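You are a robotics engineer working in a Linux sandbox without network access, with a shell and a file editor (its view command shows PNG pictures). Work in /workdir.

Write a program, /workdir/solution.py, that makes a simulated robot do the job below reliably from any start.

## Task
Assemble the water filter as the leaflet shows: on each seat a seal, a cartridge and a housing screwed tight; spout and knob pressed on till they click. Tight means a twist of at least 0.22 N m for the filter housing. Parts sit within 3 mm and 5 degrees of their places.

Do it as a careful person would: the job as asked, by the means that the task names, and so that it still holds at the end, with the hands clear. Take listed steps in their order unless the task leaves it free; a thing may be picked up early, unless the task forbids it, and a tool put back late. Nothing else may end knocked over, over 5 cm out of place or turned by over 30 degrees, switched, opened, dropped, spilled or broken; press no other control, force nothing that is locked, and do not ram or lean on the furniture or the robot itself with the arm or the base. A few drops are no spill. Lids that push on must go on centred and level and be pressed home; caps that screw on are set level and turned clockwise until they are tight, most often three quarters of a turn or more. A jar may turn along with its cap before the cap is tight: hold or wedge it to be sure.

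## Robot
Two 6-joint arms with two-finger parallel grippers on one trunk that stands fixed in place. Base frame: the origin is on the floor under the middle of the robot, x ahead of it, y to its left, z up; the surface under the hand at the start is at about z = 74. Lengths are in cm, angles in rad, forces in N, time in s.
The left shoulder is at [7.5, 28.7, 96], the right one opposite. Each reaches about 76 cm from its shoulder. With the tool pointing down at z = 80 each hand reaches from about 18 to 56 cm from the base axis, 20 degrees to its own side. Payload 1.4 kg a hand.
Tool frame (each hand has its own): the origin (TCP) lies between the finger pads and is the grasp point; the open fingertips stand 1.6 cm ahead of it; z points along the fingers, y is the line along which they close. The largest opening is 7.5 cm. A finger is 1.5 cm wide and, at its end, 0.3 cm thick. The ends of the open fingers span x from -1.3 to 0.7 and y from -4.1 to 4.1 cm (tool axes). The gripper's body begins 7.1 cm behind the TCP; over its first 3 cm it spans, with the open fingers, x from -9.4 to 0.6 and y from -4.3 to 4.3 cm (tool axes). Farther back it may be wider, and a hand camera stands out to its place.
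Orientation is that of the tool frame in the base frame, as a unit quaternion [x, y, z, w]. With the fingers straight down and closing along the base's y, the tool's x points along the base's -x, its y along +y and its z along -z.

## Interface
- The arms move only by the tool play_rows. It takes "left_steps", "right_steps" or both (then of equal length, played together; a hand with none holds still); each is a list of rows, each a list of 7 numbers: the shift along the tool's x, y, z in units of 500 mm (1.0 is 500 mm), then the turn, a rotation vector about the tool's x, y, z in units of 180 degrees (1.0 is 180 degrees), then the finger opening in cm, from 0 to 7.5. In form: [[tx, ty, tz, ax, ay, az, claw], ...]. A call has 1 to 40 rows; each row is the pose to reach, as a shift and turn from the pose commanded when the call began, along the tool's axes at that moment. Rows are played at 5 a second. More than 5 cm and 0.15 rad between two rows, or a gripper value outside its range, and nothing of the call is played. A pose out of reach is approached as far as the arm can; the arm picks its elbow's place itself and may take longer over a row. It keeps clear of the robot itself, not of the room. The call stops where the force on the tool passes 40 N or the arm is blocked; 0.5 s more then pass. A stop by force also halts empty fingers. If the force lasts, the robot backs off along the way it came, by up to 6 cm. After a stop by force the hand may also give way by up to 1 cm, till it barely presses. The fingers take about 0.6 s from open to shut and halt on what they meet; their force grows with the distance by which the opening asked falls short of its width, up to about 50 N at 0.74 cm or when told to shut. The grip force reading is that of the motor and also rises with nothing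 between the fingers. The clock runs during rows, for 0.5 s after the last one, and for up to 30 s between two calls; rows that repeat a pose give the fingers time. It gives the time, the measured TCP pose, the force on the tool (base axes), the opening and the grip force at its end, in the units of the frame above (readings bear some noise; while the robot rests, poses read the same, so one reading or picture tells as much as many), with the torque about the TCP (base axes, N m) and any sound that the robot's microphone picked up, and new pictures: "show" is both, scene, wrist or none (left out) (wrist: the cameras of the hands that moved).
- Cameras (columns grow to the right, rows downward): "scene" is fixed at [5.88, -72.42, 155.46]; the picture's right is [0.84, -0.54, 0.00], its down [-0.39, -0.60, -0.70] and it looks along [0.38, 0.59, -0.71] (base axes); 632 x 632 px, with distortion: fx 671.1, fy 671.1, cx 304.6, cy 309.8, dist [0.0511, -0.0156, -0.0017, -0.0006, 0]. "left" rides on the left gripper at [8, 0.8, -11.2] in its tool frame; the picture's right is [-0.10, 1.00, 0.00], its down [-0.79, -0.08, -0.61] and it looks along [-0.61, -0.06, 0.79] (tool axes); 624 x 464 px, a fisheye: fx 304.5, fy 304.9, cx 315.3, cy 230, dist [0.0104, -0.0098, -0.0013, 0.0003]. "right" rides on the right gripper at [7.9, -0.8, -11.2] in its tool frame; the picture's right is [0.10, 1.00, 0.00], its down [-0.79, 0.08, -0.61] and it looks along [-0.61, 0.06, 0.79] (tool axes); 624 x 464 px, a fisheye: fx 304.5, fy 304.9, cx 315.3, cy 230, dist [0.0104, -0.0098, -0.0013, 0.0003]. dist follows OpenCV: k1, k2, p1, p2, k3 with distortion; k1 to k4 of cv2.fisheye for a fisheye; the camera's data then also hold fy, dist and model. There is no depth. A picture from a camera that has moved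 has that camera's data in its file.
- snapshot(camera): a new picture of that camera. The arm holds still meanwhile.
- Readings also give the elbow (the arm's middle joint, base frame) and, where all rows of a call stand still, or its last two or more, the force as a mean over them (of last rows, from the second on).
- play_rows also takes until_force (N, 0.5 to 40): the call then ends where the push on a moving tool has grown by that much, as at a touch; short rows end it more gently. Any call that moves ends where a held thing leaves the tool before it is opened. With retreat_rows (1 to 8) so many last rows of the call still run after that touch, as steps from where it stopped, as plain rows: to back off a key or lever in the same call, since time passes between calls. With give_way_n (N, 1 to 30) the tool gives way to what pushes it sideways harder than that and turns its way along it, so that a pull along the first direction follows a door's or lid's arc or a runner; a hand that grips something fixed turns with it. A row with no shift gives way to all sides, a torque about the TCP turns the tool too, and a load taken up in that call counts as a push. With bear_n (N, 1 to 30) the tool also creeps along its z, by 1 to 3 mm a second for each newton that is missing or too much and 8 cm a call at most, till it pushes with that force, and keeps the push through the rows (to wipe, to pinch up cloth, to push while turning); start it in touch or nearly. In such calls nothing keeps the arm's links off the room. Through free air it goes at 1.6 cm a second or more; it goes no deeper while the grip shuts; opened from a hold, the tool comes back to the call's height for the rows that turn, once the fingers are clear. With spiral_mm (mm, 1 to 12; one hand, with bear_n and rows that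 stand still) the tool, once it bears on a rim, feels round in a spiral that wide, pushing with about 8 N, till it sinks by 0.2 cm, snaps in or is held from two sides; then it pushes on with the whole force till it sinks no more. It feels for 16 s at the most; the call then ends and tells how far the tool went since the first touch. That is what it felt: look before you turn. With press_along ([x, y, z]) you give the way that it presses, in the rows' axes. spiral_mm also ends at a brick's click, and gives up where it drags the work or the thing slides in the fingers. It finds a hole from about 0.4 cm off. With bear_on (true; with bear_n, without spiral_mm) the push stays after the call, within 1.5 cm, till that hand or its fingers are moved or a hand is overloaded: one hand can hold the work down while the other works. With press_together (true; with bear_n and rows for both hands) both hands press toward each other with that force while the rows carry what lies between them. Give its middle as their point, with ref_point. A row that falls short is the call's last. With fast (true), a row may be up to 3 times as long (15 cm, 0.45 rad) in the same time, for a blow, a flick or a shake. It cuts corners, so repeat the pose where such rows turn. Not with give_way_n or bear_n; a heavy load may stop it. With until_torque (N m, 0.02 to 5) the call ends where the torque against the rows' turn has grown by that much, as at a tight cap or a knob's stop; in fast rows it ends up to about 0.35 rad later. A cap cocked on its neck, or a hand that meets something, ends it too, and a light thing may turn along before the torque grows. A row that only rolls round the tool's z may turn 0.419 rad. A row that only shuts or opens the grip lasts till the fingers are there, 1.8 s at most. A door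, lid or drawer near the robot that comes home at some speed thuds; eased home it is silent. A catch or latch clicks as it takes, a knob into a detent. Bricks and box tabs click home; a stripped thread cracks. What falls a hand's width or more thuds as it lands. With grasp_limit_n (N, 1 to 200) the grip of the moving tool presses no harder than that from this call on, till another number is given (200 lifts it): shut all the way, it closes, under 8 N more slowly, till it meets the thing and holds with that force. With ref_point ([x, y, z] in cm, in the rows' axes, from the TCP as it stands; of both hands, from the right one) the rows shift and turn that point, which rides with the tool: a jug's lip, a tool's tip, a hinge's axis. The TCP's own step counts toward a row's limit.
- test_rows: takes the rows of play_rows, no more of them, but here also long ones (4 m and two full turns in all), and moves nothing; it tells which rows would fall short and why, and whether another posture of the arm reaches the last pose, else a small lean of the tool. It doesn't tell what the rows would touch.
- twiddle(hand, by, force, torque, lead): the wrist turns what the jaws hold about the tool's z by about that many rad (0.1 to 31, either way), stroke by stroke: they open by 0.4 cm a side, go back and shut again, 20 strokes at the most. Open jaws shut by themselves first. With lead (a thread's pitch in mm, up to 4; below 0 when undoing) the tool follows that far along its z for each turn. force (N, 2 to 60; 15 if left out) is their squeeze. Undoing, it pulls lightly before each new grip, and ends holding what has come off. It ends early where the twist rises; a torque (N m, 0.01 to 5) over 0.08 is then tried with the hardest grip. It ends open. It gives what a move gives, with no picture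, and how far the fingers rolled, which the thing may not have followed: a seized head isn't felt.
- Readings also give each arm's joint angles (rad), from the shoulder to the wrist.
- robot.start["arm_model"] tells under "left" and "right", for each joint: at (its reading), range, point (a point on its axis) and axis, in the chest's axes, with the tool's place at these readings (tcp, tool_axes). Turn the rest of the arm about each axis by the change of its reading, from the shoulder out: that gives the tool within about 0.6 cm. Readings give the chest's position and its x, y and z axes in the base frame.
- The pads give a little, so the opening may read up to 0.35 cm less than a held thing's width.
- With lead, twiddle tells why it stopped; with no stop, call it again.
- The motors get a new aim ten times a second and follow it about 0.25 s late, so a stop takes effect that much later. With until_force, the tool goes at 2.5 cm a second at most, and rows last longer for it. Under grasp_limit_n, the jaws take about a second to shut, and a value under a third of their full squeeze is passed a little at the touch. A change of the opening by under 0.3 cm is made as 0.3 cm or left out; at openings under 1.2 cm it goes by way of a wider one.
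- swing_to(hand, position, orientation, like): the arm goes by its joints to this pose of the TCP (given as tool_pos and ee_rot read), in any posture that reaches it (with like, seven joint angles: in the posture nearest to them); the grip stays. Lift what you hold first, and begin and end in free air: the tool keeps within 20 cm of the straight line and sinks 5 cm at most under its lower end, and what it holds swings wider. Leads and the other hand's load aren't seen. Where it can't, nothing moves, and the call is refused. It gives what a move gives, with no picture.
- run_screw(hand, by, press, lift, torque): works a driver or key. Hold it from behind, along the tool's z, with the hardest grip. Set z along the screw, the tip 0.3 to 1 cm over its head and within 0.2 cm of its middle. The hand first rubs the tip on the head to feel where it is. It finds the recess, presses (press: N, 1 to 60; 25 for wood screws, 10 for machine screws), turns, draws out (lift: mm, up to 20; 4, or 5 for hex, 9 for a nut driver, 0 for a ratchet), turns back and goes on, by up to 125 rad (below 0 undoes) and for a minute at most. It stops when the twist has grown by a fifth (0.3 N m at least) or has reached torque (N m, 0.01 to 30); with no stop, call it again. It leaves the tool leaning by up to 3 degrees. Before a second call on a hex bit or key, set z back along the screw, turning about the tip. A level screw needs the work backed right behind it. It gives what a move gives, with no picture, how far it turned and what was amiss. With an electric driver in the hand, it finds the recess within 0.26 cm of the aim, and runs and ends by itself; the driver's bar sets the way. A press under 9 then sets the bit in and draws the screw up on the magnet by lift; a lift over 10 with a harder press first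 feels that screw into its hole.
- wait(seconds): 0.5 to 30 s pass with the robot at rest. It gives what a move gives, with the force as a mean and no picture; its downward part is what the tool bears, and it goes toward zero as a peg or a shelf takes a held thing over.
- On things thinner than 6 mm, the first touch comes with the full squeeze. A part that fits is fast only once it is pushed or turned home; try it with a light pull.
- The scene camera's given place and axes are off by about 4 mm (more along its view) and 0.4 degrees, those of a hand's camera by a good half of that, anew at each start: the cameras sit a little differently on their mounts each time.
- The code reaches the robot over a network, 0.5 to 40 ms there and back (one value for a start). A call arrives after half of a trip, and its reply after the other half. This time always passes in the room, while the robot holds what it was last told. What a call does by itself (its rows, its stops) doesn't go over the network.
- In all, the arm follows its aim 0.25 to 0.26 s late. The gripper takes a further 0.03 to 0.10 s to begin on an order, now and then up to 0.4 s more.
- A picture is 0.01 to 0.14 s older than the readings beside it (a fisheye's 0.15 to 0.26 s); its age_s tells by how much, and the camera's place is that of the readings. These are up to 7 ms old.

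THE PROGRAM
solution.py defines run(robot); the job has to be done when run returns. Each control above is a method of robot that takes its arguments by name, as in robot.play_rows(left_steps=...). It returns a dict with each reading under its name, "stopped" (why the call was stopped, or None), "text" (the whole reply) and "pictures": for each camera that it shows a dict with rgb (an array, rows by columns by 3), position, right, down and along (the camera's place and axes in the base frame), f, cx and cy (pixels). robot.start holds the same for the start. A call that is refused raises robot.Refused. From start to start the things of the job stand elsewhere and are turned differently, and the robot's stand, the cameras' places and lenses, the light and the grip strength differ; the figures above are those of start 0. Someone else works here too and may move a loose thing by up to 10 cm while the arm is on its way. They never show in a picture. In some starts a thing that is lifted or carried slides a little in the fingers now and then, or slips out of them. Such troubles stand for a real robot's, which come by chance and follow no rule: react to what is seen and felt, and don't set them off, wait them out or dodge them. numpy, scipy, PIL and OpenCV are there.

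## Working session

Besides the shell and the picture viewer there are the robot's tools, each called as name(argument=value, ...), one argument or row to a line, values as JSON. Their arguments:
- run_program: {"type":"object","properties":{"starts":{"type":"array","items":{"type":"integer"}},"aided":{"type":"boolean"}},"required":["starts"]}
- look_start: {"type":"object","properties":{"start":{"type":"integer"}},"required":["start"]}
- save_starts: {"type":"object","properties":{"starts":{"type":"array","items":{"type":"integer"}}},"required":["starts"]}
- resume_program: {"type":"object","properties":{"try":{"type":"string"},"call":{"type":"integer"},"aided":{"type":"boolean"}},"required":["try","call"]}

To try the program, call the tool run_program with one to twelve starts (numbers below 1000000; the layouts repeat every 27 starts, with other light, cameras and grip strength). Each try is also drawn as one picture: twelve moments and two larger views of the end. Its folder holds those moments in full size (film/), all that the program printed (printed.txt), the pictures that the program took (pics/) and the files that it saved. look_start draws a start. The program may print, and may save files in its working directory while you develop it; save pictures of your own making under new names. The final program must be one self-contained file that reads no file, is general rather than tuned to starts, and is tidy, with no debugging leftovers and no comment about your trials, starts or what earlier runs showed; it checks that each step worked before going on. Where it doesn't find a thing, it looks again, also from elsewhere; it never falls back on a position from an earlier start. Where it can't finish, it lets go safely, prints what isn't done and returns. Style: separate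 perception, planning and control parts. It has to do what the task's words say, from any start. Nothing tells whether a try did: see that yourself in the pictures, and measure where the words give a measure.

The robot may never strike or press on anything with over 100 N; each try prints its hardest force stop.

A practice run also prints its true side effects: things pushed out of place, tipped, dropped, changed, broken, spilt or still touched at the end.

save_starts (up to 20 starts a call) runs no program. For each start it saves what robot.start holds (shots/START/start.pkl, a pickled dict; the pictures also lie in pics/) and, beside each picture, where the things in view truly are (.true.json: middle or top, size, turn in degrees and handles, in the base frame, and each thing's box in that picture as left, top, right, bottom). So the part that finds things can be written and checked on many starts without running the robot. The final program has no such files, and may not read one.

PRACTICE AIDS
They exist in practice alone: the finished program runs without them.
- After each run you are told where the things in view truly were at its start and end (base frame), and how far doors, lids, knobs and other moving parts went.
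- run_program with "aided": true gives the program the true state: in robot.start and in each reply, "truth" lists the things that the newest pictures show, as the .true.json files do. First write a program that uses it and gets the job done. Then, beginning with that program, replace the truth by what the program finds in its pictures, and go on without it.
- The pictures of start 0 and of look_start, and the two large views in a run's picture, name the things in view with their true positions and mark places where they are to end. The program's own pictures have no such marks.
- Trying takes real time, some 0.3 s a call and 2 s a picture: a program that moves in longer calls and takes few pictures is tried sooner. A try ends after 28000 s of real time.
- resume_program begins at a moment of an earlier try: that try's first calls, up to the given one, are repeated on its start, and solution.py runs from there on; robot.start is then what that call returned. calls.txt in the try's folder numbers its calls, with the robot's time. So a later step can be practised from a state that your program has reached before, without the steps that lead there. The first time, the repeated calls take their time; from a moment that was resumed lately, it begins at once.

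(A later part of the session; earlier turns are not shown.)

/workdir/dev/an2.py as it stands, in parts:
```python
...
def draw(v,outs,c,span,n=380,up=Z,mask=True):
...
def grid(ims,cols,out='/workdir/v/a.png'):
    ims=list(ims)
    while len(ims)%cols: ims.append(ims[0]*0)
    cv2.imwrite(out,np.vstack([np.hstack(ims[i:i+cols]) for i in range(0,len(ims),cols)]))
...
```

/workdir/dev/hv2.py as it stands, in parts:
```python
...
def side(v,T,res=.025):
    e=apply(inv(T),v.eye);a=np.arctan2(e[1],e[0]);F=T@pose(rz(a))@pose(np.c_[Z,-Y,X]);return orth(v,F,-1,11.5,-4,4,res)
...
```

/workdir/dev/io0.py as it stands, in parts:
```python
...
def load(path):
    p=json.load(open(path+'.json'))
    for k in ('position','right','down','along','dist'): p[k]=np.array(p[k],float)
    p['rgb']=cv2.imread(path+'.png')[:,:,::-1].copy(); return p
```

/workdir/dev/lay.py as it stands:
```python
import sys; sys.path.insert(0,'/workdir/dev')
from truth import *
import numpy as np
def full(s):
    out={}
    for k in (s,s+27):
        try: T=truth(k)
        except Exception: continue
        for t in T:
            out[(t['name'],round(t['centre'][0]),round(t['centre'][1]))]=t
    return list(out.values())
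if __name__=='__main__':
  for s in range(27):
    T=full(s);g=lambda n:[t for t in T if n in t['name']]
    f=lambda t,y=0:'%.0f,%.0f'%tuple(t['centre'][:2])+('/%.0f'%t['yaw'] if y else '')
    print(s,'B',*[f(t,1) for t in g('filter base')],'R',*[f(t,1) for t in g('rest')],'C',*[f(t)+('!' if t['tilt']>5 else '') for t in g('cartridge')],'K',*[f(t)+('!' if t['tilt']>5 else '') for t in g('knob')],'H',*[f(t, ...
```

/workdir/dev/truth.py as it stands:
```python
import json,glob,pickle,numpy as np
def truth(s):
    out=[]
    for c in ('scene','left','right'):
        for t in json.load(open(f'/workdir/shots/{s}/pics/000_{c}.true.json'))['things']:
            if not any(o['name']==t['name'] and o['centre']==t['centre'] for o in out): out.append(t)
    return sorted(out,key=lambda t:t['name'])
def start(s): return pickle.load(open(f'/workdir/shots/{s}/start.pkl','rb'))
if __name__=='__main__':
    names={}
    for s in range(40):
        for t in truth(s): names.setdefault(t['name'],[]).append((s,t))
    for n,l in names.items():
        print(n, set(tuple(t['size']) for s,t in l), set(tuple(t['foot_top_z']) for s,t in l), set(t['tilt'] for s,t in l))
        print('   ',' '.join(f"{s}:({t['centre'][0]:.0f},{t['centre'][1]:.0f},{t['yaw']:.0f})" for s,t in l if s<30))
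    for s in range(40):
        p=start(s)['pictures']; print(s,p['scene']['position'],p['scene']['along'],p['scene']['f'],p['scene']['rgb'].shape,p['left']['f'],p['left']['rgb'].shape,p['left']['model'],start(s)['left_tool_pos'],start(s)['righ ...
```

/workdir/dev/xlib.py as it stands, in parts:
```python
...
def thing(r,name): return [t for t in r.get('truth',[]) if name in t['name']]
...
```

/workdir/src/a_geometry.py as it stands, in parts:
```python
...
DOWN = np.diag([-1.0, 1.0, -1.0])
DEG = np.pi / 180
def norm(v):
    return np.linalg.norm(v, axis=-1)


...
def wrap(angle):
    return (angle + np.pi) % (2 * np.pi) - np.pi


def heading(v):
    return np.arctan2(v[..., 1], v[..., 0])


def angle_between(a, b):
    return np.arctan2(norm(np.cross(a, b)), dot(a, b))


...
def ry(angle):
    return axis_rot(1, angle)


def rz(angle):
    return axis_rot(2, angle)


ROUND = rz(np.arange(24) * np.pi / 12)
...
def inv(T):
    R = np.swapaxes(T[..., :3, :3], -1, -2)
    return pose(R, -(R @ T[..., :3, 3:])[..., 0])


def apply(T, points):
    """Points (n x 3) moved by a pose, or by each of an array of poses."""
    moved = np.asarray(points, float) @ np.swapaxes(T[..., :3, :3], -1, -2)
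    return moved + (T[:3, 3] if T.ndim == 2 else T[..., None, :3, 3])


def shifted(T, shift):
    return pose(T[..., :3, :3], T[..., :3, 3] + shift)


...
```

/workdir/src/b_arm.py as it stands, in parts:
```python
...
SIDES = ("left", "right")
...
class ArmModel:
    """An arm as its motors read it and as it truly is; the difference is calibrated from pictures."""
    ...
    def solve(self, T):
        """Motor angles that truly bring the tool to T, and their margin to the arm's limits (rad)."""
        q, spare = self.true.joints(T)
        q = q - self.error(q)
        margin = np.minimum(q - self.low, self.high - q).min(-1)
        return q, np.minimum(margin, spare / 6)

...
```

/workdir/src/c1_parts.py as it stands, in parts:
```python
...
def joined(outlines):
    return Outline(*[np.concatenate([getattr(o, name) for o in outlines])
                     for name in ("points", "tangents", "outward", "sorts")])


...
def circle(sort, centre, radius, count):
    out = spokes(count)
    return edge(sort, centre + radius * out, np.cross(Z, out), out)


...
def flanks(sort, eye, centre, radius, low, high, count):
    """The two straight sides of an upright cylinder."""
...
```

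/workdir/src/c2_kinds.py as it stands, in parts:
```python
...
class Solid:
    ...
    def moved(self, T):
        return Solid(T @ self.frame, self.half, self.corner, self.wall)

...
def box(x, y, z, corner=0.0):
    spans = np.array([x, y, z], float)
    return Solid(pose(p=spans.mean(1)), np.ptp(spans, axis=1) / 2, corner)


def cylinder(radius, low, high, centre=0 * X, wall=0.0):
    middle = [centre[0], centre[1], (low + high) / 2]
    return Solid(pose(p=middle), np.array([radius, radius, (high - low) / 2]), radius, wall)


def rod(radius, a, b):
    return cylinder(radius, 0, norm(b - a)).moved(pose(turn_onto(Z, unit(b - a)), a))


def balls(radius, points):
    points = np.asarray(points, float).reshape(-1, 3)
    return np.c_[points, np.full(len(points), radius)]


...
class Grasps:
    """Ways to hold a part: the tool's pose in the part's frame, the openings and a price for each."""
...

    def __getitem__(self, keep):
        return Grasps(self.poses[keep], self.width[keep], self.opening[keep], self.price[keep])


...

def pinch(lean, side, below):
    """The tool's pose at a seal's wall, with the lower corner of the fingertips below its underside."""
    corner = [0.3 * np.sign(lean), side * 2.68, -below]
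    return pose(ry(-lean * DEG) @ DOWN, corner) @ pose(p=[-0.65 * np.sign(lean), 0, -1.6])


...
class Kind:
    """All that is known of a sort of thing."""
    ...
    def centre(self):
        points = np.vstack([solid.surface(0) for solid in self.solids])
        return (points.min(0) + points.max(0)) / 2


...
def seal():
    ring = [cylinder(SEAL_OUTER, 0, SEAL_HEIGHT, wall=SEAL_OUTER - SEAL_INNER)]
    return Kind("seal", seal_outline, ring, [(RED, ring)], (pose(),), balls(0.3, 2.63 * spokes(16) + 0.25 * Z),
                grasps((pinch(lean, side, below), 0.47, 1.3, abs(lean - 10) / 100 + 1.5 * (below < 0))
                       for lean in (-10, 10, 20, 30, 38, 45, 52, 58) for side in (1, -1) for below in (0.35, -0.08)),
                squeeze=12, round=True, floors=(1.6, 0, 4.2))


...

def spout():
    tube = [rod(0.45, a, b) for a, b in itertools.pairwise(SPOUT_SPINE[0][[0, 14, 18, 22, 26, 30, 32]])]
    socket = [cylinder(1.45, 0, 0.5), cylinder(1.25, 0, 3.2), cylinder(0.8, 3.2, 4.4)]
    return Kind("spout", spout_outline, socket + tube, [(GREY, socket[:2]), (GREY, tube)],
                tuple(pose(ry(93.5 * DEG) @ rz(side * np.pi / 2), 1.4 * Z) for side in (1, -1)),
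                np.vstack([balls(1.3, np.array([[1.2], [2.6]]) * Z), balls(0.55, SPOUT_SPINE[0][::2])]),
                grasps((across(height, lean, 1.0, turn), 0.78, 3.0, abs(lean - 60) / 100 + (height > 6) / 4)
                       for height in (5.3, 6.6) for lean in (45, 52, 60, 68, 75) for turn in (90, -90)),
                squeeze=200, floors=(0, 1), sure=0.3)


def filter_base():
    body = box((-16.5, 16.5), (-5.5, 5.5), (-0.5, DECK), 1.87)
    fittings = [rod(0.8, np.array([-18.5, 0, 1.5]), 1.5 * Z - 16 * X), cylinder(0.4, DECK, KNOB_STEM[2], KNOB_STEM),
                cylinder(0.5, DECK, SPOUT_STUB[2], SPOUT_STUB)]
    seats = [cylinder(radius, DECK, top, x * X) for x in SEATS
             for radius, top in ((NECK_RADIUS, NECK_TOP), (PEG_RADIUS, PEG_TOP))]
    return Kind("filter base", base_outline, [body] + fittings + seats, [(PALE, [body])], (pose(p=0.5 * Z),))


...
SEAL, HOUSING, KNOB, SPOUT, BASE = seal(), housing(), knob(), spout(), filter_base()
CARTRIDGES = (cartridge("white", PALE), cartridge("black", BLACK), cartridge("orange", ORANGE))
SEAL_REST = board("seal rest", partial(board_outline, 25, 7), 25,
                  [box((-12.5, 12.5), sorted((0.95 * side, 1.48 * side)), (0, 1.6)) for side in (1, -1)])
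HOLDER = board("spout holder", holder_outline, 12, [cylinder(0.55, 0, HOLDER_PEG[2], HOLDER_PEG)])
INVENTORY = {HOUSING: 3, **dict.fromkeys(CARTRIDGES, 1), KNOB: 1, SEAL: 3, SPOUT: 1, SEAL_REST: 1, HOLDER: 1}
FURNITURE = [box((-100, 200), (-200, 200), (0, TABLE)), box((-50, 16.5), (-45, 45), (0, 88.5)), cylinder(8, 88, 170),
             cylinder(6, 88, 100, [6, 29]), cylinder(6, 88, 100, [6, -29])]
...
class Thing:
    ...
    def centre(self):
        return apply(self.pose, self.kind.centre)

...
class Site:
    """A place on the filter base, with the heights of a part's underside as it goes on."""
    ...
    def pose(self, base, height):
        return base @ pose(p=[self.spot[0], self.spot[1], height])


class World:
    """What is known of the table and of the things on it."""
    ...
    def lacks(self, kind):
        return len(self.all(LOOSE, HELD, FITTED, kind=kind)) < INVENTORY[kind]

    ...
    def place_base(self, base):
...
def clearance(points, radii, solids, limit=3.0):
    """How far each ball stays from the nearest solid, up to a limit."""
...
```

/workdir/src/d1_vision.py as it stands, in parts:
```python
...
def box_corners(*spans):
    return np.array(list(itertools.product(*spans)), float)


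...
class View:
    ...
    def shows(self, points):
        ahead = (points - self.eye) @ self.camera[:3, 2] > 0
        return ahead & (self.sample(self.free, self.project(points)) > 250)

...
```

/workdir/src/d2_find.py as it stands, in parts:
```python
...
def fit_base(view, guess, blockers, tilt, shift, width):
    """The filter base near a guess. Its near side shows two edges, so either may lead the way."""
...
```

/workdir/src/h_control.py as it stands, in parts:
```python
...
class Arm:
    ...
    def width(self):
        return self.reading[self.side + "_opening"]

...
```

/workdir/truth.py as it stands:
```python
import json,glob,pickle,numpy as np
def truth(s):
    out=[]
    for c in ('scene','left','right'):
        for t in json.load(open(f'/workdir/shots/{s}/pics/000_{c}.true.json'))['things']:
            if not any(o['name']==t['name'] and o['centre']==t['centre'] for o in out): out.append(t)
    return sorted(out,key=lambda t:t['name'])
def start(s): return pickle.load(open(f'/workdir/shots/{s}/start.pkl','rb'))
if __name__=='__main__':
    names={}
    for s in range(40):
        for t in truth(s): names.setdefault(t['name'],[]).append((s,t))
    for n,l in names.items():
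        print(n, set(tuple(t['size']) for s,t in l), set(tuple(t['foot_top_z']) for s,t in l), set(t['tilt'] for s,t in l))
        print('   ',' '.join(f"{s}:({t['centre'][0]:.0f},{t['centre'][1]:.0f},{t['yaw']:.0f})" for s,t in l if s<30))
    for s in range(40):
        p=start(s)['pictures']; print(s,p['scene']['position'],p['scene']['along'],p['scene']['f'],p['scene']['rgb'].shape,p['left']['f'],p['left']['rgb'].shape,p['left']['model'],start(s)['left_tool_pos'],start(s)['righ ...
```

```bash
cd /workdir && cat > src/e_plan.py <<'E'


# ======================================================================================
# Planning: grasps, and the way of a part to its site
# ======================================================================================

def finger_balls():
    """Balls that fill one finger: centre, radius and the room that each should have."""
    rows = []
    for z, near, far, thick, count in ((1.45, 0.5, -0.5, 0.3, 3), (0.7, 0.55, -1.1, 0.42, 3), (0, 0.6, -1.6, 0.55, 4),
                                       (-0.7, 0.65, -2.0, 0.65, 4), (-1.4, 0.65, -2.4, 0.75, 4),
                                       (-2.4, 0.6, -3.1, 1.15, 4), (-3.6, 0.5, -4.1, 1.6, 4),
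                                       (-4.8, 0.3, -5.6, 2.0, 4), (-6, 0.1, -7.8, 2.4, 5)):
        rows += [[x, 0.08 + thick / 2, z, thick / 2, 0.4 + 0.1 * (1.45 - z)] for x in np.linspace(near, far, count)]
    return np.array(rows)


FINGER = finger_balls()
PALM = np.vstack([balls(1.6, box_corners((-7.8, -4.4, -0.9), (-3, 0, 3), (-8.6,))),
                  balls(3.3, box_corners((-4.4,), (0,), (-12, -16))),
                  balls(1.0, box_corners((0, 2.2, 4.4, 6.6), (0,), (-12.4,))), balls(1.9, [8.7, 0, -11.8])])
LINKS = ((2, balls(4.0, np.linspace([6, 0, 6], [20, 0, 6], 3))), (3, balls(4.5, 0 * X)), (4, balls(3.8, [0 * X, 5 * X])))
NO_LOAD = np.zeros((0, 4))
STANDOFF, LIFT = 4.5, 4.0
RELAY = 2.0       # the price of setting a part down and taking it anew


def backed(tool, distance=STANDOFF):
    return tool @ pose(p=-distance * Z)


def arm_balls(model, q, opening, load=NO_LOAD):
    """Centres of the balls that fill an arm at each of many postures, their radii and the room they want."""
    frames = model.frames(q)
    half = np.broadcast_to(opening, q.shape[:-1])[..., None, None] / 2
    fingers = [apply(frames[-1], (FINGER[:, :3] + half * Y) * [1, side, 1]) for side in (1, -1)]
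    others = [(frames[-1], np.vstack([PALM, load]))] + [(frames[j], link) for j, link in LINKS]
    radii = np.concatenate([FINGER[:, 3]] * 2 + [link[:, 3] for _, link in others])
    room = np.r_[FINGER[:, 4], FINGER[:, 4], np.full(len(radii) - 2 * len(FINGER), 1.6)]
    return np.concatenate(fingers + [apply(T, link[:, :3]) for T, link in others], -2), radii, room


def reach_price(model, poses):
    """What it costs to work near the arm's limits; the last axis but two lists poses that go together."""
    margin = model.solve(poses)[1].min(-1)
    return np.where(margin > 0.06, (np.maximum(0.3 - margin, 0) / 0.22) ** 2, np.inf)


def room_price(model, poses, opening, solids, slack=0.0):
    """What it costs to work close to other things."""
    points, radii, room = arm_balls(model, model.solve(poses)[0], opening[:, None])
    share = np.minimum((clearance(points, radii, solids, 1.6) + slack) / room, 1)
    worst = share.min((-1, -2))
    return np.where(worst > 0.1, 2 * (1 - worst) ** 2 + (1 - share[:, 0]).sum(-1) / 20, np.inf)


def work_prices(model, tools, opening, prices, solids, stations, slack=0.0):
    """Adds the prices of reach and of room for tool poses; `stations` gives the poses that go with each."""
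    prices = np.array(np.broadcast_to(prices, tools.shape[:-2]), float)
    opening = np.broadcast_to(opening, prices.shape)
    open_ = np.isfinite(prices)
    prices[open_] += reach_price(model, stations(tools[open_]))
    if solids is not None:
        which = np.argwhere(np.isfinite(prices))
        for batch in np.array_split(which, 1 + len(which) // 150):
            at = tuple(batch.T)
            prices[at] += room_price(model, stations(tools[at]), opening[at], solids, slack)
    return prices


@dataclass(eq=False)
class Stop:
    """Poses in which a part may be taken or left, the price of each, and how far it is lifted there."""
    poses: np.ndarray
    price: object = 0.0
    lift: float = LIFT
    slack: float = 0.0        # by this much the fingers may crowd their surround
    site: Site = None

    def passes(self, tools):
        """The poses that a grasp passes: at the part, backed off from it and lifted with it."""
        return np.stack([tools, backed(tools, 1.2), backed(tools), shifted(tools, self.lift / 2 * Z),
                         shifted(tools, self.lift * Z)], -3)

    def rate(self, model, kind, grasps, solids):
        """For each grasp the best tool pose here and its price. Without solids only the reach counts."""
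        poses = (self.poses[:, None] @ pose(ROUND)).reshape(-1, 4, 4) if kind.round else self.poses
        tools = poses @ grasps.poses[:, None]
        askew, dip, camera_on_top = abs(tools[..., 2, 1]), -tools[..., 2, 2], tools[..., 2, 0] > 0.2
        prices = np.where((dip > -0.02) & (askew < 0.65), self.price + grasps.price[:, None] + 1.5 * askew ** 2, np.inf)
        if self.site:
            prices = np.where(camera_on_top, np.inf, prices + 5 * np.maximum(0.6 - dip, 0))
        prices = work_prices(model, tools, grasps.opening[:, None], prices, solids, self.passes, self.slack)
        best = np.arange(len(tools)), prices.argmin(1)
        return tools[best], prices[best]


def site_stop(world, site):
    if site.kind is SEAL:
        return Stop(site.pose(world.base.pose, NECK_TOP + 0.8)[None], lift=2.5, site=site)
    T, lift = site.pose(world.base.pose, site.rest), site.entry - site.rest + 1.5
    if site.kind.round:
        return Stop(T[None], lift=lift, site=site)
    yaw = heading(T[:3, 0]) + np.radians(np.arange(-180, 180, 10))
    swivel = abs(wrap(yaw) - heading(T[:3, 0]))
    prices = np.where(abs(wrap(yaw)) < 140 * DEG, 0.3 * swivel, np.inf)
    return Stop(pose(rz(yaw), T[:3, 3]), prices, lift, site=site)


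def spare_spots(world, solids, count=16):
    """Well spread points of the table with room round them, near enough to one of the arms."""
    points = world.table[(world.table[:, 0] > 27) & (norm(abs(world.table[:, :2]) - [6, 29]) < 56)]
    room = np.min([clearance(points + height * Z, 0, solids[len(FURNITURE):], 12) for height in (1, 6)], 0)
    spots = []
    while len(spots) < count and room.max(initial=0) > 4.5:
        best = np.argmax(room - 0.06 * abs(points[:, 1]))
        if room[best] > 4.5:
            spots.append(points[best])
        room[norm(points - points[best]) < 7] = 0
    return spots


def table_stops(world, kind, solids):
    """All the ways in which a part may be left on the table."""
    stops = []
    for spot, rest in itertools.product(spare_spots(world, solids), kind.rests):
        standing = rest[2, 2] > 0.9
        rest = shifted(rest, -apply(rest, kind.centre) * [1, 1, 0])
        for T in pose(ROUND[:1] if standing else ROUND[::2], spot) @ rest:
            room = clearance(apply(T, kind.balls[:, :3]), kind.balls[:, 3], solids[1:], 4).min()
            if room > 1.5 and (standing or kind in (HOUSING, SPOUT)):
                price = 0.2 * (4 - room) + 0.6 * (not standing) + 2 * (kind is SEAL)
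                stops.append(Stop(T[None], price, slack=0.1))
    return stops


@dataclass
class Leg:
    """One carry: who takes the part how, and where it goes."""
    price: float
    side: str
    thing: Thing
    width: float
    opening: float
    take: np.ndarray          # the tool's poses
    leave: np.ndarray
    lift: float
    stop: Stop


def cheapest_route(costs):
    """From costs by arm, stop and grasp: the price and the legs (arm, grasp, from, to) from stop 0 to stop 1."""
    value = np.full(costs.shape[1], np.inf)
    value[1] = 0
    for _ in range(4):
        leave = costs + value[:, None]
        take = costs + leave.min(1)[:, None]
        value[2:] = take.min((0, 2))[2:] + RELAY
    legs, here = [], 0
    while here != 1 and len(legs) < 4:
        arm, grasp = np.unravel_index(take[:, here].argmin(), take[:, here].shape)
        legs.append((arm, grasp, here, leave[arm, :, grasp].argmin()))
        here = legs[-1][-1]
    return take[:, 0].min(), legs


def plan_leg(world, models, thing, site, lift=LIFT, holder=None, grasp=None, direct=True):
    """The first leg of a part's cheapest way to its site, or None. A holder and its grasp may be given."""
    kind, solids = thing.kind, world.solids(thing)
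    grasps = kind.grasps if holder is None else grasp + kind.grasps
    stops = [Stop(thing.pose[None], lift=lift, slack=0.2), site_stop(world, site)]
    rated, exact = {}, set()

    def costs():
        for a, s in itertools.product(range(2), range(len(stops))):
            if (a, s) not in rated:
                rated[a, s] = stops[s].rate(models[SIDES[a]], kind, grasps, None)
        table = np.array([[rated[a, s][1] for s in range(len(stops))] for a in range(2)])
        if holder is not None:
            table[:, 0], table[SIDES.index(holder), 0, 0] = np.inf, 0
            table[SIDES.index(holder), 1, 0] += 0 if direct else 20
        return table

    while True:
        price, legs = cheapest_route(costs())
        rough = {(a, s) for a, _, *ends in legs for s in ends} - exact
        if np.isfinite(price) and rough:
            for a, s in rough:
                rated[a, s] = stops[s].rate(models[SIDES[a]], kind, grasps, solids)
            exact |= rough
        elif price > RELAY + 0.5 and len(stops) == 2 and (spare := table_stops(world, kind, solids)):
            stops += spare
        elif np.isfinite(price):
            a, g, _, s = legs[0]
            return Leg(price, SIDES[a], thing, grasps.width[g], grasps.opening[g], rated[a, 0][0][g], rated[a, s][0][g],
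                       lift, stops[s])
        else:
            return None
E
python - <<'E'
p='/workdir/src/c2_kinds.py';s=open(p).read()
s=s.replace('''    def __getitem__(self, keep):
        return Grasps(self.poses[keep], self.width[keep], self.opening[keep], self.price[keep])
''','''    def __add__(self, other):
        return Grasps(*map(np.concatenate, zip(vars(self).values(), vars(other).values())))
''')
s=s.replace('''                       for height in (5.3, 6.6) for lean in (45, 52, 60, 68, 75) for turn in (90, -90)),''','''                       for height in (5.3, 6.6) for lean in (62, 68, 75, 90, 105, 120, 135) for turn in (90, -90)),''')
s=s.replace('''FURNITURE = [''','''SITES = ([(f"seal on seat {n + 1}", SEAL, x * X, NECK_TOP, DECK) for n, x in enumerate(SEATS)]
         + [(kind.name, kind, x * X, PEG_TOP, 4.6) for kind, x in zip(CARTRIDGES, SEATS)]
         + [(f"housing on seat {n + 1}", HOUSING, x * X, 12.1, 4.3) for n, x in enumerate(SEATS)]
         + [("knob", KNOB, KNOB_STEM, KNOB_STEM[2], 3.85), ("spout", SPOUT, SPOUT_STUB, SPOUT_STUB[2], 3.85)])
FURNITURE = [''')
open(p,'w').write(s)
E
cat > dev/worlds.py <<'E'
# worlds from truth (spout side from detection where known, else both)
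from lay import full
def world_from_truth(s,side=0):
    T=full(s);w=World();b=[t for t in T if 'filter base' in t['name']][0];w.place_base(pose(rz(b['yaw']*DEG),b['centre'][:2]+[74.5])@pose(p=X))
    for t in T:
        n=t['name'];c=np.array(t['centre']);Rz=rz(t['yaw']*DEG);th=None
        if 'rest' in n: th=Thing(SEAL_REST,pose(Rz,[c[0],c[1],74]))
        elif 'holder' in n: th=Thing(HOLDER,pose(Rz,[c[0],c[1],74]))
        elif 'sealing' in n: th=Thing(SEAL,pose(Rz,c-.23*Z))
        elif 'knob' in n: th=Thing(KNOB,pose(Rz,[c[0],c[1],74]))
        elif 'cartridge' in n: th=Thing([k for k in CARTRIDGES if k.name.split()[0]==n.split()[0]][0],pose(Rz,[c[0],c[1],74]))
        elif 'housing' in n: th=Thing(HOUSING,pose(Rz@ry(t['tilt']*DEG),c)@pose(p=-5*Z))
        elif 'swivel' in n:
            R=SPOUT_TRUE[s] if s in SPOUT_TRUE else Rz@ry(t['tilt']*DEG)@rz((1-2*side)*np.pi/2)
            th=Thing(SPOUT,pose(R,c)@pose(p=[-2.5,0,-8]))
        if th and w.lacks(th.kind): w.things.append(th)
    bx=w.base.pose[0,3];w.walls=FURNITURE+[box((0,12),(-22,22),(0,32)).moved(pose(ry(15*DEG),[bx+22,w.base.pose[1,3],TABLE]))]
    front=min(t.centre[0] for t in w.things)-6
    P=box_corners(np.arange(10,100,2),np.arange(-70,70,2),[TABLE]);w.table=P[(P[:,0]>front+6.5)&(P[:,0]<bx+15)&(abs(P[:,1])<52)]
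    return w
SPOUT_TRUE={}
E
python - <<'E'
exec(open('/workdir/dev/an3.py').read())
from lay import full
for s in (3,7,8,9,12,13,17,18,19,22,25,26):
    base,V,T,TB=pickle.load(open('/tmp/sv%s.pkl'%s,'rb'));P=TB@inv(base)@dict(pickle.load(open('/tmp/w%s.pkl'%s,'rb'))[0])['spout'];t=[t for t in T if 'swivel' in t['name']][0]
    print(s,t['yaw'],t['tilt'],'z-axis heading %.0f tilt %.0f'%(heading(P[:3,2])/DEG,angle_between(P[:3,2],Z)/DEG),'x heading %.0f'%(heading(P[:3,0])/DEG),'centre in frame',apply(inv(P),t['centre']),'z',P[2,3].round(1))
E
```

```text
3 2.0 94 z-axis heading -88 tilt 92 x heading 2 centre in frame [2.17 0.08 7.87] z 75.2
7 152.0 86 z-axis heading 56 tilt 90 x heading 146 centre in frame [ 3.16 -0.02  7.43] z 76.0
8 167.0 94 z-axis heading 80 tilt 92 x heading 170 centre in frame [1.74 0.06 7.93] z 76.1
9 166.0 90 z-axis heading 73 tilt 95 x heading 163 centre in frame [ 2.55 -0.31  8.13] z 76.9
12 -47.0 99 z-axis heading -140 tilt 96 x heading -49 centre in frame [ 2.43 -0.27  8.02] z 76.9
13 -29.0 88 z-axis heading -113 tilt 92 x heading -23 centre in frame [ 2.46 -0.58  8.19] z 76.1
17 -36.0 98 z-axis heading -126 tilt 98 x heading -35 centre in frame [ 2.2  -0.43  8.02] z 77.2
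18 32.0 90 z-axis heading -57 tilt 96 x heading 33 centre in frame [ 2.51 -0.44  7.82] z 75.7
19 -28.0 94 z-axis heading -118 tilt 93 x heading -28 centre in frame [2.52 0.11 7.91] z 75.3
22 127.0 99 z-axis heading 42 tilt 96 x heading 132 centre in frame [ 2.61 -0.21  8.09] z 76.7
25 133.0 94 z-axis heading 42 tilt 98 x heading 132 centre in frame [ 1.88 -0.42  7.35] z 77.1
26 -170.0 94 z-axis heading 99 tilt 96 x heading -172 centre in frame [3.21 0.46 8.5 ] z 75.2
```

```bash
cd /workdir && sed -i 's/Rz@ry(t\[.tilt.\]\*DEG)@rz((1-2\*side)\*np.pi\/2)/Rz@rx(t["tilt"]*DEG)/' dev/worlds.py && cat > dev/pl1.py <<'E'
exec(open('/workdir/dev/an3.py').read());exec(open('/workdir/dev/worlds.py').read())
def lean(T): return np.degrees(np.arccos(-T[2,2]))
for s in map(int,sys.argv[1:]):
    st=start(s);models={k:ArmModel(st,k) for k in SIDES};w=world_from_truth(s);sites=[Site(*r) for r in SITES];o=[];t0=time.process_time()
    y=lambda x:x.pose(w.base.pose,0)[1,3]
    order=sites[:3]+sorted(sites[3:6],key=y)+sorted(sites[6:9],key=lambda x:-y(x))+sites[9:]
    for site in order:
        things=w.all(LOOSE,kind=site.kind);txt=site.kind.name[:2]+':'
        if not things: o.append(txt+'none');continue
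        for n in range(4):
            legs=[l for l in (plan_leg(w,models,t,site) for t in things) if l]
            if not legs: txt+='FAIL';break
            l=min(legs,key=lambda l:l.price);things=[l.thing];l.thing.pose=l.leave@inv(l.take)@l.thing.pose
            txt+=(l.side[0] if l.stop.site else l.side[0].upper())+('%.0f'%lean(l.leave) if l.stop.site else '')
            if n==0: p=l.price
            if l.stop.site: l.thing.pose=site.pose(w.base.pose,site.rest);l.thing.state=FITTED;txt+='(%.1f)'%p;break
        o.append(txt)
    print(s,'t%.0f'%(time.process_time()-t0),*o,flush=True)
E
(python dev/pl1.py $(seq 0 13) > /tmp/a.txt 2>&1 &  python dev/pl1.py $(seq 14 26) > /tmp/b.txt 2>&1; wait); cat /tmp/a.txt /tmp/b.txt
```

```text
0 t5 se:l10(0.0) se:r20(0.2) se:r20(0.2) or:r45(0.6) bl:l30(0.4) wh:l20(0.3) ho:r52(0.1) ho:r75(2.3) ho:Rr60(4.8) kn:r30(0.5) sp:r75(3.2)
1 t1 se:l10(0.0) se:r20(0.2) se:r10(0.0) or:l45(0.6) bl:l30(0.4) wh:l20(0.3) ho:r52(0.1) ho:r52(0.6) ho:r60(0.7) kn:l52(2.1) sp:FAIL
2 t5 se:l10(0.0) se:l10(0.0) se:r10(0.0) or:l30(0.4) bl:l10(0.1) wh:l0(0.0) ho:r52(0.1) ho:r60(0.7) ho:Rr52(3.5) kn:l45(0.7) sp:FAIL
3 t3 se:r45(0.7) se:r45(0.7) se:l38(0.6) wh:Lr45(2.6) bl:r52(0.9) or:l45(0.6) ho:r68(1.6) ho:r68(1.7) ho:Rr52(2.2) kn:l45(0.7) sp:r62(1.0)
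4 t6 se:l10(0.0) se:r10(0.0) se:r10(0.0) or:l38(0.5) bl:l30(0.4) wh:l30(0.4) ho:r68(1.8) ho:Rl45(2.2) ho:Rr52(3.4) kn:r30(0.4) sp:FAIL
5 t5 se:l20(0.2) se:l30(0.4) se:r30(0.4) or:l45(0.6) bl:l38(0.5) wh:l45(0.6) ho:Rl45(2.2) ho:r75(2.5) ho:FAIL kn:l45(0.7) sp:FAIL
6 t3 se:l10(0.0) se:r10(0.0) se:r10(0.0) or:l38(0.5) bl:l30(0.4) wh:l38(0.5) ho:r52(0.1) ho:r60(0.6) ho:r52(1.7) kn:r45(1.2) sp:FAIL
7 t5 se:l10(0.0) se:l10(0.0) se:l20(0.4) or:l30(0.4) bl:l20(0.3) wh:FAIL ho:l60(0.7) ho:r60(0.7) ho:Rr52(3.4) kn:FAIL sp:Rr62(9.6)
8 t5 se:r30(0.4) se:r38(0.6) se:l38(0.6) wh:l60(1.3) bl:l45(0.6) or:l38(0.5) ho:Rr52(2.7) ho:Rr45(2.2) ho:FAIL kn:l45(0.7) sp:r62(1.2)
9 t4 se:l10(0.0) se:r10(0.0) se:r10(0.0) or:r0(0.1) bl:l45(0.6) wh:r38(0.5) ho:r68(1.7) ho:r52(0.1) ho:Rr20(2.2) kn:r10(0.0) sp:FAIL
10 t1 se:l10(0.0) se:l10(0.1) se:r20(0.2) or:l38(0.5) bl:l38(0.5) wh:l45(0.6) ho:r60(0.7) ho:r60(0.9) ho:r68(1.3) kn:l45(0.8) sp:FAIL
11 t3 se:l10(0.0) se:l20(0.2) se:r30(0.4) or:l38(0.5) bl:l38(0.5) wh:l20(0.3) ho:l60(0.7) ho:r68(1.3) ho:Rr38(2.2) kn:l45(1.5) sp:FAIL
12 t4 se:l10(0.0) se:l10(0.0) se:l10(0.0) or:l30(0.4) bl:l0(0.0) wh:l0(0.0) ho:r52(0.1) ho:r60(0.7) ho:Lr52(3.5) kn:l38(0.6) sp:FAIL
13 t1 se:l10(0.0) se:l10(0.0) se:r10(0.0) or:r38(0.5) bl:l10(0.2) wh:l0(0.0) ho:r68(1.4) ho:r52(0.1) ho:r68(1.7) kn:l45(0.7) sp:FAIL
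14 t5 se:l10(0.0) se:l10(0.0) se:l10(0.0) or:l20(0.3) bl:l0(0.0) wh:l20(0.3) ho:r52(0.1) ho:Rl30(2.2) ho:Rr52(3.4) kn:l45(0.7) sp:r62(1.9)
15 t6 se:l10(0.0) se:l10(0.0) se:l10(0.0) or:l10(0.1) bl:l0(0.0) wh:l20(0.3) ho:r68(1.7) ho:Rl20(2.2) ho:Rl20(2.2) kn:l10(0.0) sp:Rr62(8.8)
16 t1 se:l10(0.0) se:l10(0.0) se:l10(0.0) or:l30(0.4) bl:l0(0.0) wh:l0(0.0) ho:r68(1.4) ho:r60(0.7) ho:r52(0.1) kn:l45(0.7) sp:FAIL
17 t4 se:l10(0.0) se:l10(0.0) se:l20(0.2) or:l30(0.4) bl:l20(0.3) wh:l20(0.3) ho:r60(0.7) ho:r60(0.7) ho:Rr52(3.4) kn:r0(0.2) sp:r62(4.2)
18 t3 se:l30(0.4) se:l38(0.6) se:r45(0.7) or:l52(0.7) bl:l45(0.6) wh:l38(0.5) ho:Ll45(2.2) ho:r68(1.2) ho:r52(0.6) kn:r38(0.6) sp:FAIL
19 t3 se:l10(0.0) se:l10(0.0) se:l10(0.0) or:l0(0.0) bl:l0(0.0) wh:l20(0.3) ho:r52(0.1) ho:r52(0.1) ho:Rl20(2.2) kn:l10(0.0) sp:FAIL
20 t2 se:l10(0.0) se:r10(0.0) se:r10(0.0) or:r20(0.3) bl:l20(0.3) wh:l30(0.4) ho:r52(0.2) ho:r52(0.6) ho:r75(2.1) kn:l45(1.0) sp:Rr62(8.2)
21 t5 se:l10(0.0) se:r10(0.0) se:r10(0.0) or:l30(0.4) bl:l20(0.3) wh:l38(0.5) ho:Rr30(2.2) ho:r60(0.8) ho:Rl52(3.4) kn:l45(0.8) sp:r62(1.9)
22 t3 se:l10(0.0) se:l20(0.2) se:l30(0.4) or:l30(0.4) bl:l20(0.3) wh:l20(0.3) ho:r68(1.7) ho:r60(1.3) ho:Rl52(2.2) kn:r30(0.4) sp:Rr62(9.6)
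23 t3 se:r20(0.2) se:r30(0.4) se:l30(0.5) wh:r45(0.6) bl:l45(0.6) or:l38(0.5) ho:r60(0.6) ho:r60(0.6) ho:Rr52(3.5) kn:l45(0.7) sp:r90(5.7)
24 t1 se:l10(0.0) se:l10(0.0) se:r10(0.0) or:l30(0.4) bl:l20(0.3) wh:l20(0.3) ho:r52(0.1) ho:r60(0.8) ho:r60(1.1) kn:r0(0.2) sp:r75(3.3)
25 t3 se:l38(0.6) se:l20(0.2) se:l10(0.0) wh:l38(0.5) bl:l30(0.4) or:l20(0.3) ho:r60(0.6) ho:r52(0.1) ho:r52(0.1) kn:l10(0.0) sp:Rr62(8.7)
26 t8 se:l10(0.0) se:l10(0.0) se:l10(0.0) or:l20(0.3) bl:l20(0.3) wh:l0(0.0) ho:Rr45(2.2) ho:Rr30(2.5) ho:Rr20(2.6) kn:l10(0.4) sp:r62(1.6)
```

```bash
cd /workdir && cat > dev/pl2.py <<'E'
exec(open('/workdir/dev/an3.py').read());exec(open('/workdir/dev/worlds.py').read())
def lean(T): return np.degrees(np.arccos(-T[2,2]))
for s in range(27):
    st=start(s);models={k:ArmModel(st,k) for k in SIDES};w=world_from_truth(s);sites=[Site(*r) for r in SITES];o=[]
    for site in sites[:10]:
        t=w.all(LOOSE,kind=site.kind)
        if t: t[0].pose=site.pose(w.base.pose,site.rest-.7*(site.kind is HOUSING));t[0].state=FITTED
    t=w.all(LOOSE,kind=SPOUT)[0];g=SPOUT.grasps;p=apply(t.pose,5.3*Z);rad=heading(p-[6,-29,0])
    o=['r %.0f axis-radial %.0f z %.1f'%(norm(p[:2]-[6,-29]),wrap(heading(t.pose[:3,2])-rad)/DEG,p[2]-74)]
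    for nm,stop in (('src',Stop(t.pose[None],slack=.2)),('site',site_stop(w,sites[10]))):
        for sol in (None,w.solids(t)):
            r=[stop.rate(models[k],SPOUT,g,sol) for k in SIDES];P=np.array([x[1] for x in r]);a,i=np.unravel_index(P.argmin(),P.shape)
            o.append('%s %.1f %s n%d'%(nm,P.min(),SIDES[a][0]+'%.0f'%lean(g.poses[i]),np.isfinite(P).sum()))
    print(s,*o,sep=' | ')
E
python dev/pl2.py
```

```text
0 | r 32 axis-radial 0 z 1.2 | src 0.1 r75 n11 | src 0.3 r90 n11 | site 0.7 r62 n30 | site 0.7 r62 n14
1 | r 62 axis-radial -94 z 1.2 | src inf l62 n0 | src inf l62 n0 | site 0.7 r62 n32 | site 0.7 r62 n23
2 | r 55 axis-radial -40 z 1.7 | src 0.6 r120 n4 | src inf l62 n0 | site 0.7 l62 n28 | site 0.7 l62 n26
3 | r 43 axis-radial -108 z 1.2 | src 0.0 r62 n12 | src 0.3 r62 n12 | site 0.7 l62 n32 | site 0.7 l62 n28
4 | r 60 axis-radial 160 z 1.7 | src inf l62 n0 | src inf l62 n0 | site 0.7 r62 n32 | site 0.7 r62 n27
5 | r 50 axis-radial 173 z 1.2 | src inf l62 n0 | src inf l62 n0 | site 0.7 r62 n32 | site 0.7 r62 n25
6 | r 55 axis-radial -150 z 1.2 | src inf l62 n0 | src inf l62 n0 | site 0.7 r62 n28 | site 0.7 r62 n26
7 | r 58 axis-radial 55 z 1.6 | src 0.8 r135 n3 | src 0.8 r135 n3 | site 0.7 l62 n32 | site 0.7 l62 n28
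8 | r 40 axis-radial 71 z 2.1 | src 0.1 r68 n14 | src 0.1 r68 n14 | site 0.7 l62 n32 | site 0.7 l62 n28
9 | r 47 axis-radial 92 z 1.8 | src 0.0 r62 n14 | src inf l62 n0 | site 0.7 r62 n28 | site 0.7 r62 n24
10 | r 67 axis-radial -122 z 1.1 | src inf l62 n0 | src inf l62 n0 | site 0.7 r62 n32 | site 0.7 r62 n27
11 | r 62 axis-radial -157 z 1.1 | src inf l62 n0 | src inf l62 n0 | site 0.7 r62 n32 | site 0.7 r62 n26
12 | r 49 axis-radial -153 z 2.1 | src inf l62 n0 | src inf l62 n0 | site 0.7 l62 n28 | site 0.7 l62 n24
13 | r 62 axis-radial -126 z 1.0 | src inf l62 n0 | src inf l62 n0 | site 0.7 l62 n32 | site 0.7 l62 n26
14 | r 36 axis-radial 111 z 1.2 | src 0.0 r62 n10 | src 0.3 r62 n10 | site 0.7 l62 n28 | site 0.7 l62 n24
15 | r 50 axis-radial 24 z 1.6 | src 0.5 r105 n6 | src 0.5 r105 n6 | site 0.7 l62 n28 | site 0.7 l62 n24
16 | r 58 axis-radial 133 z 1.1 | src inf l62 n0 | src inf l62 n0 | site 0.7 l62 n32 | site 0.7 l62 n25
17 | r 46 axis-radial -123 z 2.0 | src 0.8 r62 n6 | src 2.5 r62 n3 | site 0.7 l62 n32 | site 0.7 l62 n24
18 | r 24 axis-radial -65 z 0.4 | src 0.0 r62 n17 | src inf l62 n0 | site 0.7 r62 n32 | site 0.7 r62 n24
19 | r 57 axis-radial -151 z 1.2 | src inf l62 n0 | src inf l62 n0 | site 0.7 l62 n31 | site 0.7 l62 n25
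20 | r 41 axis-radial -38 z 1.2 | src 0.3 r90 n8 | src 0.3 r90 n8 | site 0.7 r62 n28 | site 0.7 r62 n26
21 | r 29 axis-radial -74 z 1.2 | src 0.0 r62 n14 | src 0.3 r62 n14 | site 0.7 r62 n28 | site 0.7 r62 n24
22 | r 59 axis-radial 35 z 2.1 | src 0.8 r135 n2 | src 0.8 r135 n2 | site 0.7 l62 n32 | site 0.7 l62 n28
23 | r 41 axis-radial -20 z 1.2 | src 0.3 r90 n8 | src 0.3 r90 n8 | site 0.7 l62 n32 | site 0.7 l62 n27
24 | r 41 axis-radial -55 z 2.4 | src 0.3 r90 n10 | src 0.3 r90 n10 | site 0.7 l62 n31 | site 0.7 l62 n27
25 | r 55 axis-radial 46 z 1.8 | src 0.6 r120 n4 | src 0.6 r120 n4 | site 0.7 l62 n28 | site 0.7 l62 n26
26 | r 49 axis-radial 98 z 1.6 | src 0.0 r62 n12 | src 0.0 r62 n12 | site 0.7 l62 n28 | site 0.7 l62 n24
```

```bash
cd /workdir && ls runs; ls runs/024_start21 | head -40; cat > /tmp/p.py <<'E'
exec(open('/workdir/dev/an3.py').read())
ims=[]
for s in (25,9,13,19):
    base,V,T,TB=pickle.load(open('/tmp/sv%s.pkl'%s,'rb'));c=apply(base,[13.5,0,4])
    vs=sorted([v for v in V[:-1] if v.shows(apply(base,[[13.5,4,4],[13.5,-4,4],[16,0,3]])).all()],key=lambda v:norm(v.eye-c))[:2]
    for v in vs:
        B=fit_base(v,base,(),.02,1,10).pose;e=apply(inv(B),v.eye)
        o=joined([circle('shade',SPOUT_STUB*[1,1,0]+3.1*Z,1.5,24),flanks('any',e,SPOUT_STUB,.5,3.9,5.6,4),flanks('any',e,KNOB_STEM,.37,4,4.85,3),circle('shade',KNOB_STEM*[1,1,0]+3.1*Z,.6,8)]).moved(B)
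        ims.append(draw(v,[o],c,11,440))
grid(ims,4)
E
python /tmp/p.py
```

```text
003_start21
004_start21
005_start16
005_start2
005_start6
006_start21
007_start21
008_start21
009_start21
010_start21
011_start21
012_start21
013_start21
014_start21
015_start21
016_start21
017_start21
018_start21
019_start21
020_start21
021_start21
022_start21
023_start21
024_start21
025_start12
025_start13
025_start17
025_start18
025_start19
025_start22
025_start25
025_start26
025_start3
025_start7
025_start8
025_start9
c233_right.png
c236_right.png
c241_right.png
c242_right.png
c243_right.png
c244_right.png
c245_right.png
c246_obs.png
c247_right.png
c248_right.png
c249_right.png
c250_right.png
c251_obs.png
c252_right.png
c253_right.png
c254_right.png
calls.txt
film
film.png
log.pkl
out.txt
pics
printed.txt
solution.py
```

View /workdir/v/a.png

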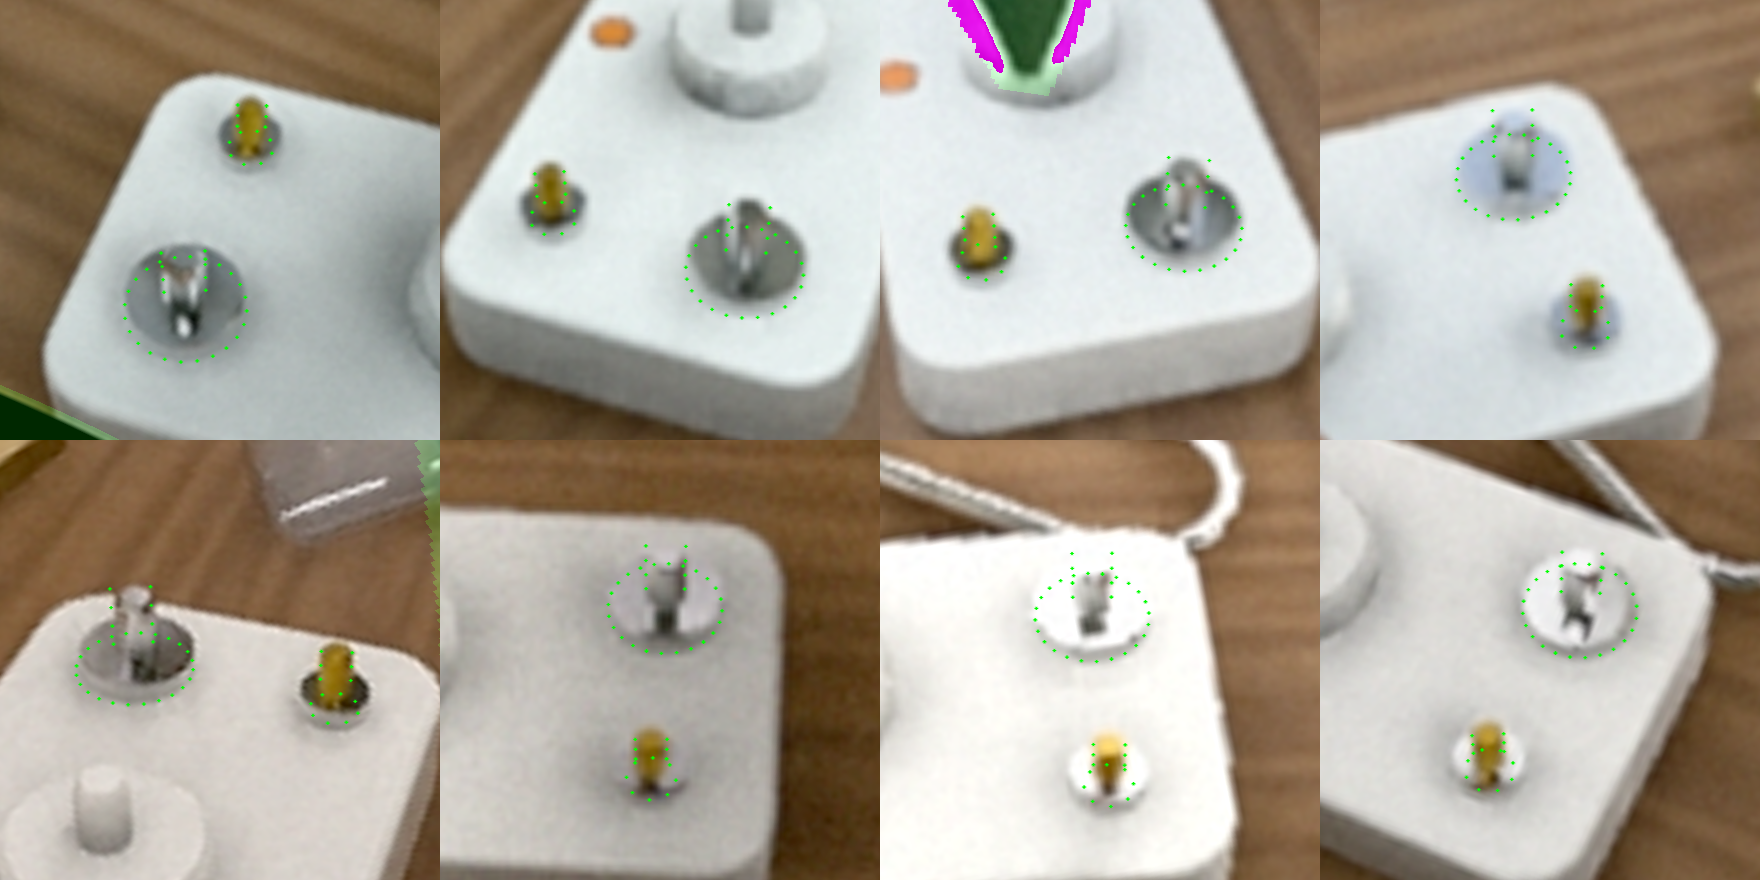

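```bash
cd /workdir && python - <<'E'
p='/workdir/src/c2_kinds.py';s=open(p).read()
a=s.index('def pinch(');b=s.index('LEANS =')
s=s[:a]+'''def pinch(lean, below):
    """The tool's pose across a wall that runs along x, with the lower corner of the fingertips below z = 0."""
    corner = [0.3 * np.sign(lean), 0, -below]
    return pose(ry(-lean * DEG) @ DOWN, corner) @ pose(p=[-0.65 * np.sign(lean), 0, -1.6])


'''+s[b:]
s=s.replace("grasps((pinch(lean, side, below), 0.47","grasps((shifted(pinch(lean, below), 2.68 * side * Y), 0.47")
a=s.index('def spout():');b=s.index('def filter_base')
s=s[:a]+'''def spout():
    spine, way = SPOUT_SPINE
    tube = [rod(0.45, a, b) for a, b in itertools.pairwise(spine[[0, 14, 18, 22, 26, 30, 32]])]
    socket = [cylinder(1.45, 0, 0.5), cylinder(1.25, 0, 3.2), cylinder(0.8, 3.2, 4.4)]
    places = [pose(np.c_[along * way[i], np.cross(face * Y, along * way[i]), face * Y], spine[i])
              for i in (2, 4, 9, 16, 19, 22, 25, 28, 31) for along in (1, -1) for face in (1, -1)]
    return Kind("spout", spout_outline, socket + tube, [(GREY, socket[:2]), (GREY, tube)],
                tuple(pose(ry(93.5 * DEG) @ rz(side * np.pi / 2), 1.4 * Z) for side in (1, -1)),
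                np.vstack([balls(1.3, np.array([[1.2], [2.6]]) * Z), balls(0.55, spine[::2])]),
                grasps((place @ pinch(lean, below), 0.78, 2.4, (below < 0.5) / 2 + (norm(place[:3, 3] - 6 * Z) / 8) ** 2)
                       for place in places for lean in (-28, -22, -15, 0, 15, 28, 38, 45, 52) for below in (0.8, 0.35)),
                squeeze=200, floors=(0, 1), sure=0.3)


'''+s[b:]
open(p,'w').write(s)
p='/workdir/src/e_plan.py';s=open(p).read()
s=s.replace('''            prices = np.where(camera_on_top, np.inf, prices + 5 * np.maximum(0.6 - dip, 0))
''','''            out_of_sight = angle_between(inv(grasps.poses @ model.mount)[:, None, :3, 3], Z) > 38 * DEG
            prices = np.where(camera_on_top | out_of_sight, np.inf, prices + 9 * np.maximum(0.6 - dip, 0))
''')
open(p,'w').write(s)
E
(python dev/pl1.py $(seq 0 13) > /tmp/a.txt 2>&1 &  python dev/pl1.py $(seq 14 26) > /tmp/b.txt 2>&1; wait); cat /tmp/a.txt /tmp/b.txt | cut -d' ' -f1,2,9-
```

```text
0 t6 ho:r52(0.1) ho:Rl52(3.4) ho:r75(3.7) kn:r30(0.5) sp:r68(3.7)
1 t1 ho:r52(0.1) ho:r52(0.6) ho:r52(0.8) kn:l52(2.1) sp:Rr62(10.4)
2 t5 ho:r52(0.1) ho:r52(0.8) ho:Rr52(3.5) kn:l45(0.7) sp:Rr62(7.9)
3 t5 ho:r60(2.4) ho:Rr52(2.2) ho:r68(2.6) kn:l45(0.7) sp:r62(1.2)
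4 t7 ho:Rl45(2.2) ho:r68(2.7) ho:Rr52(3.4) kn:r30(0.4) sp:Rr62(5.3)
5 t6 ho:Rl45(2.2) ho:Rr52(3.4) ho:FAIL kn:l45(0.7) sp:Rr62(5.3)
6 t3 ho:r52(0.1) ho:r52(0.6) ho:r52(1.7) kn:r45(1.2) sp:Rr62(5.3)
7 t5 ho:l52(0.8) ho:r60(1.1) ho:Rr52(3.4) kn:FAIL sp:Rr62(5.3)
8 t5 ho:Rr52(2.7) ho:Rr45(2.2) ho:FAIL kn:l45(0.7) sp:r62(1.7)
9 t7 ho:Rl20(2.3) ho:r68(2.6) ho:r52(0.1) kn:r10(0.0) sp:r62(2.5)
10 t2 ho:r52(0.8) ho:r60(1.3) ho:r60(2.0) kn:l45(0.8) sp:Rr62(10.3)
11 t4 ho:l52(0.9) ho:r60(1.9) ho:Rr38(2.2) kn:l45(1.5) sp:Rr62(5.4)
12 t5 ho:r52(0.1) ho:r60(1.1) ho:Lr52(3.5) kn:l38(0.6) sp:Rr62(5.3)
13 t5 ho:r60(1.9) ho:r52(0.1) ho:r68(2.6) kn:l45(0.7) sp:Rr62(8.7)
14 t5 ho:r52(0.1) ho:Rl30(2.2) ho:Rr52(3.4) kn:l45(0.7) sp:r62(2.1)
15 t7 ho:Rr45(2.2) ho:Rr30(2.2) ho:r60(1.2) kn:l10(0.0) sp:Rr62(5.3)
16 t2 ho:Rr52(2.2) ho:r68(2.3) ho:l52(0.9) kn:l45(0.7) sp:Rr62(5.3)
17 t4 ho:r60(1.1) ho:r52(0.8) ho:Rr52(3.4) kn:r0(0.2) sp:r62(2.9)
18 t3 ho:Ll45(2.2) ho:r68(2.1) ho:r52(0.6) kn:r38(0.6) sp:r62(3.2)
19 t4 ho:r52(0.1) ho:r52(0.1) ho:Rl20(2.2) kn:l10(0.0) sp:Rr62(5.3)
20 t6 ho:r52(0.2) ho:r52(0.6) ho:r68(3.2) kn:l45(1.0) sp:r75(5.2)
21 t4 ho:Rr30(2.2) ho:r60(1.2) ho:Rl52(3.4) kn:l45(0.8) sp:r62(2.1)
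22 t5 ho:Ll30(2.2) ho:r60(1.2) ho:Rl52(2.2) kn:r30(0.4) sp:Rl62(5.3)
23 t4 ho:r52(0.8) ho:r52(0.8) ho:Rr52(3.5) kn:l45(0.7) sp:Rl62(4.4)
24 t1 ho:r52(0.1) ho:r60(1.2) ho:r60(1.5) kn:r0(0.2) sp:r75(4.4)
25 t3 ho:r60(1.0) ho:r52(0.1) ho:r52(0.1) kn:l10(0.0) sp:Rl62(4.4)
26 t7 ho:Rr45(2.2) ho:Rr30(2.5) ho:Rr20(2.6) kn:l10(0.4) sp:r62(2.1)
```

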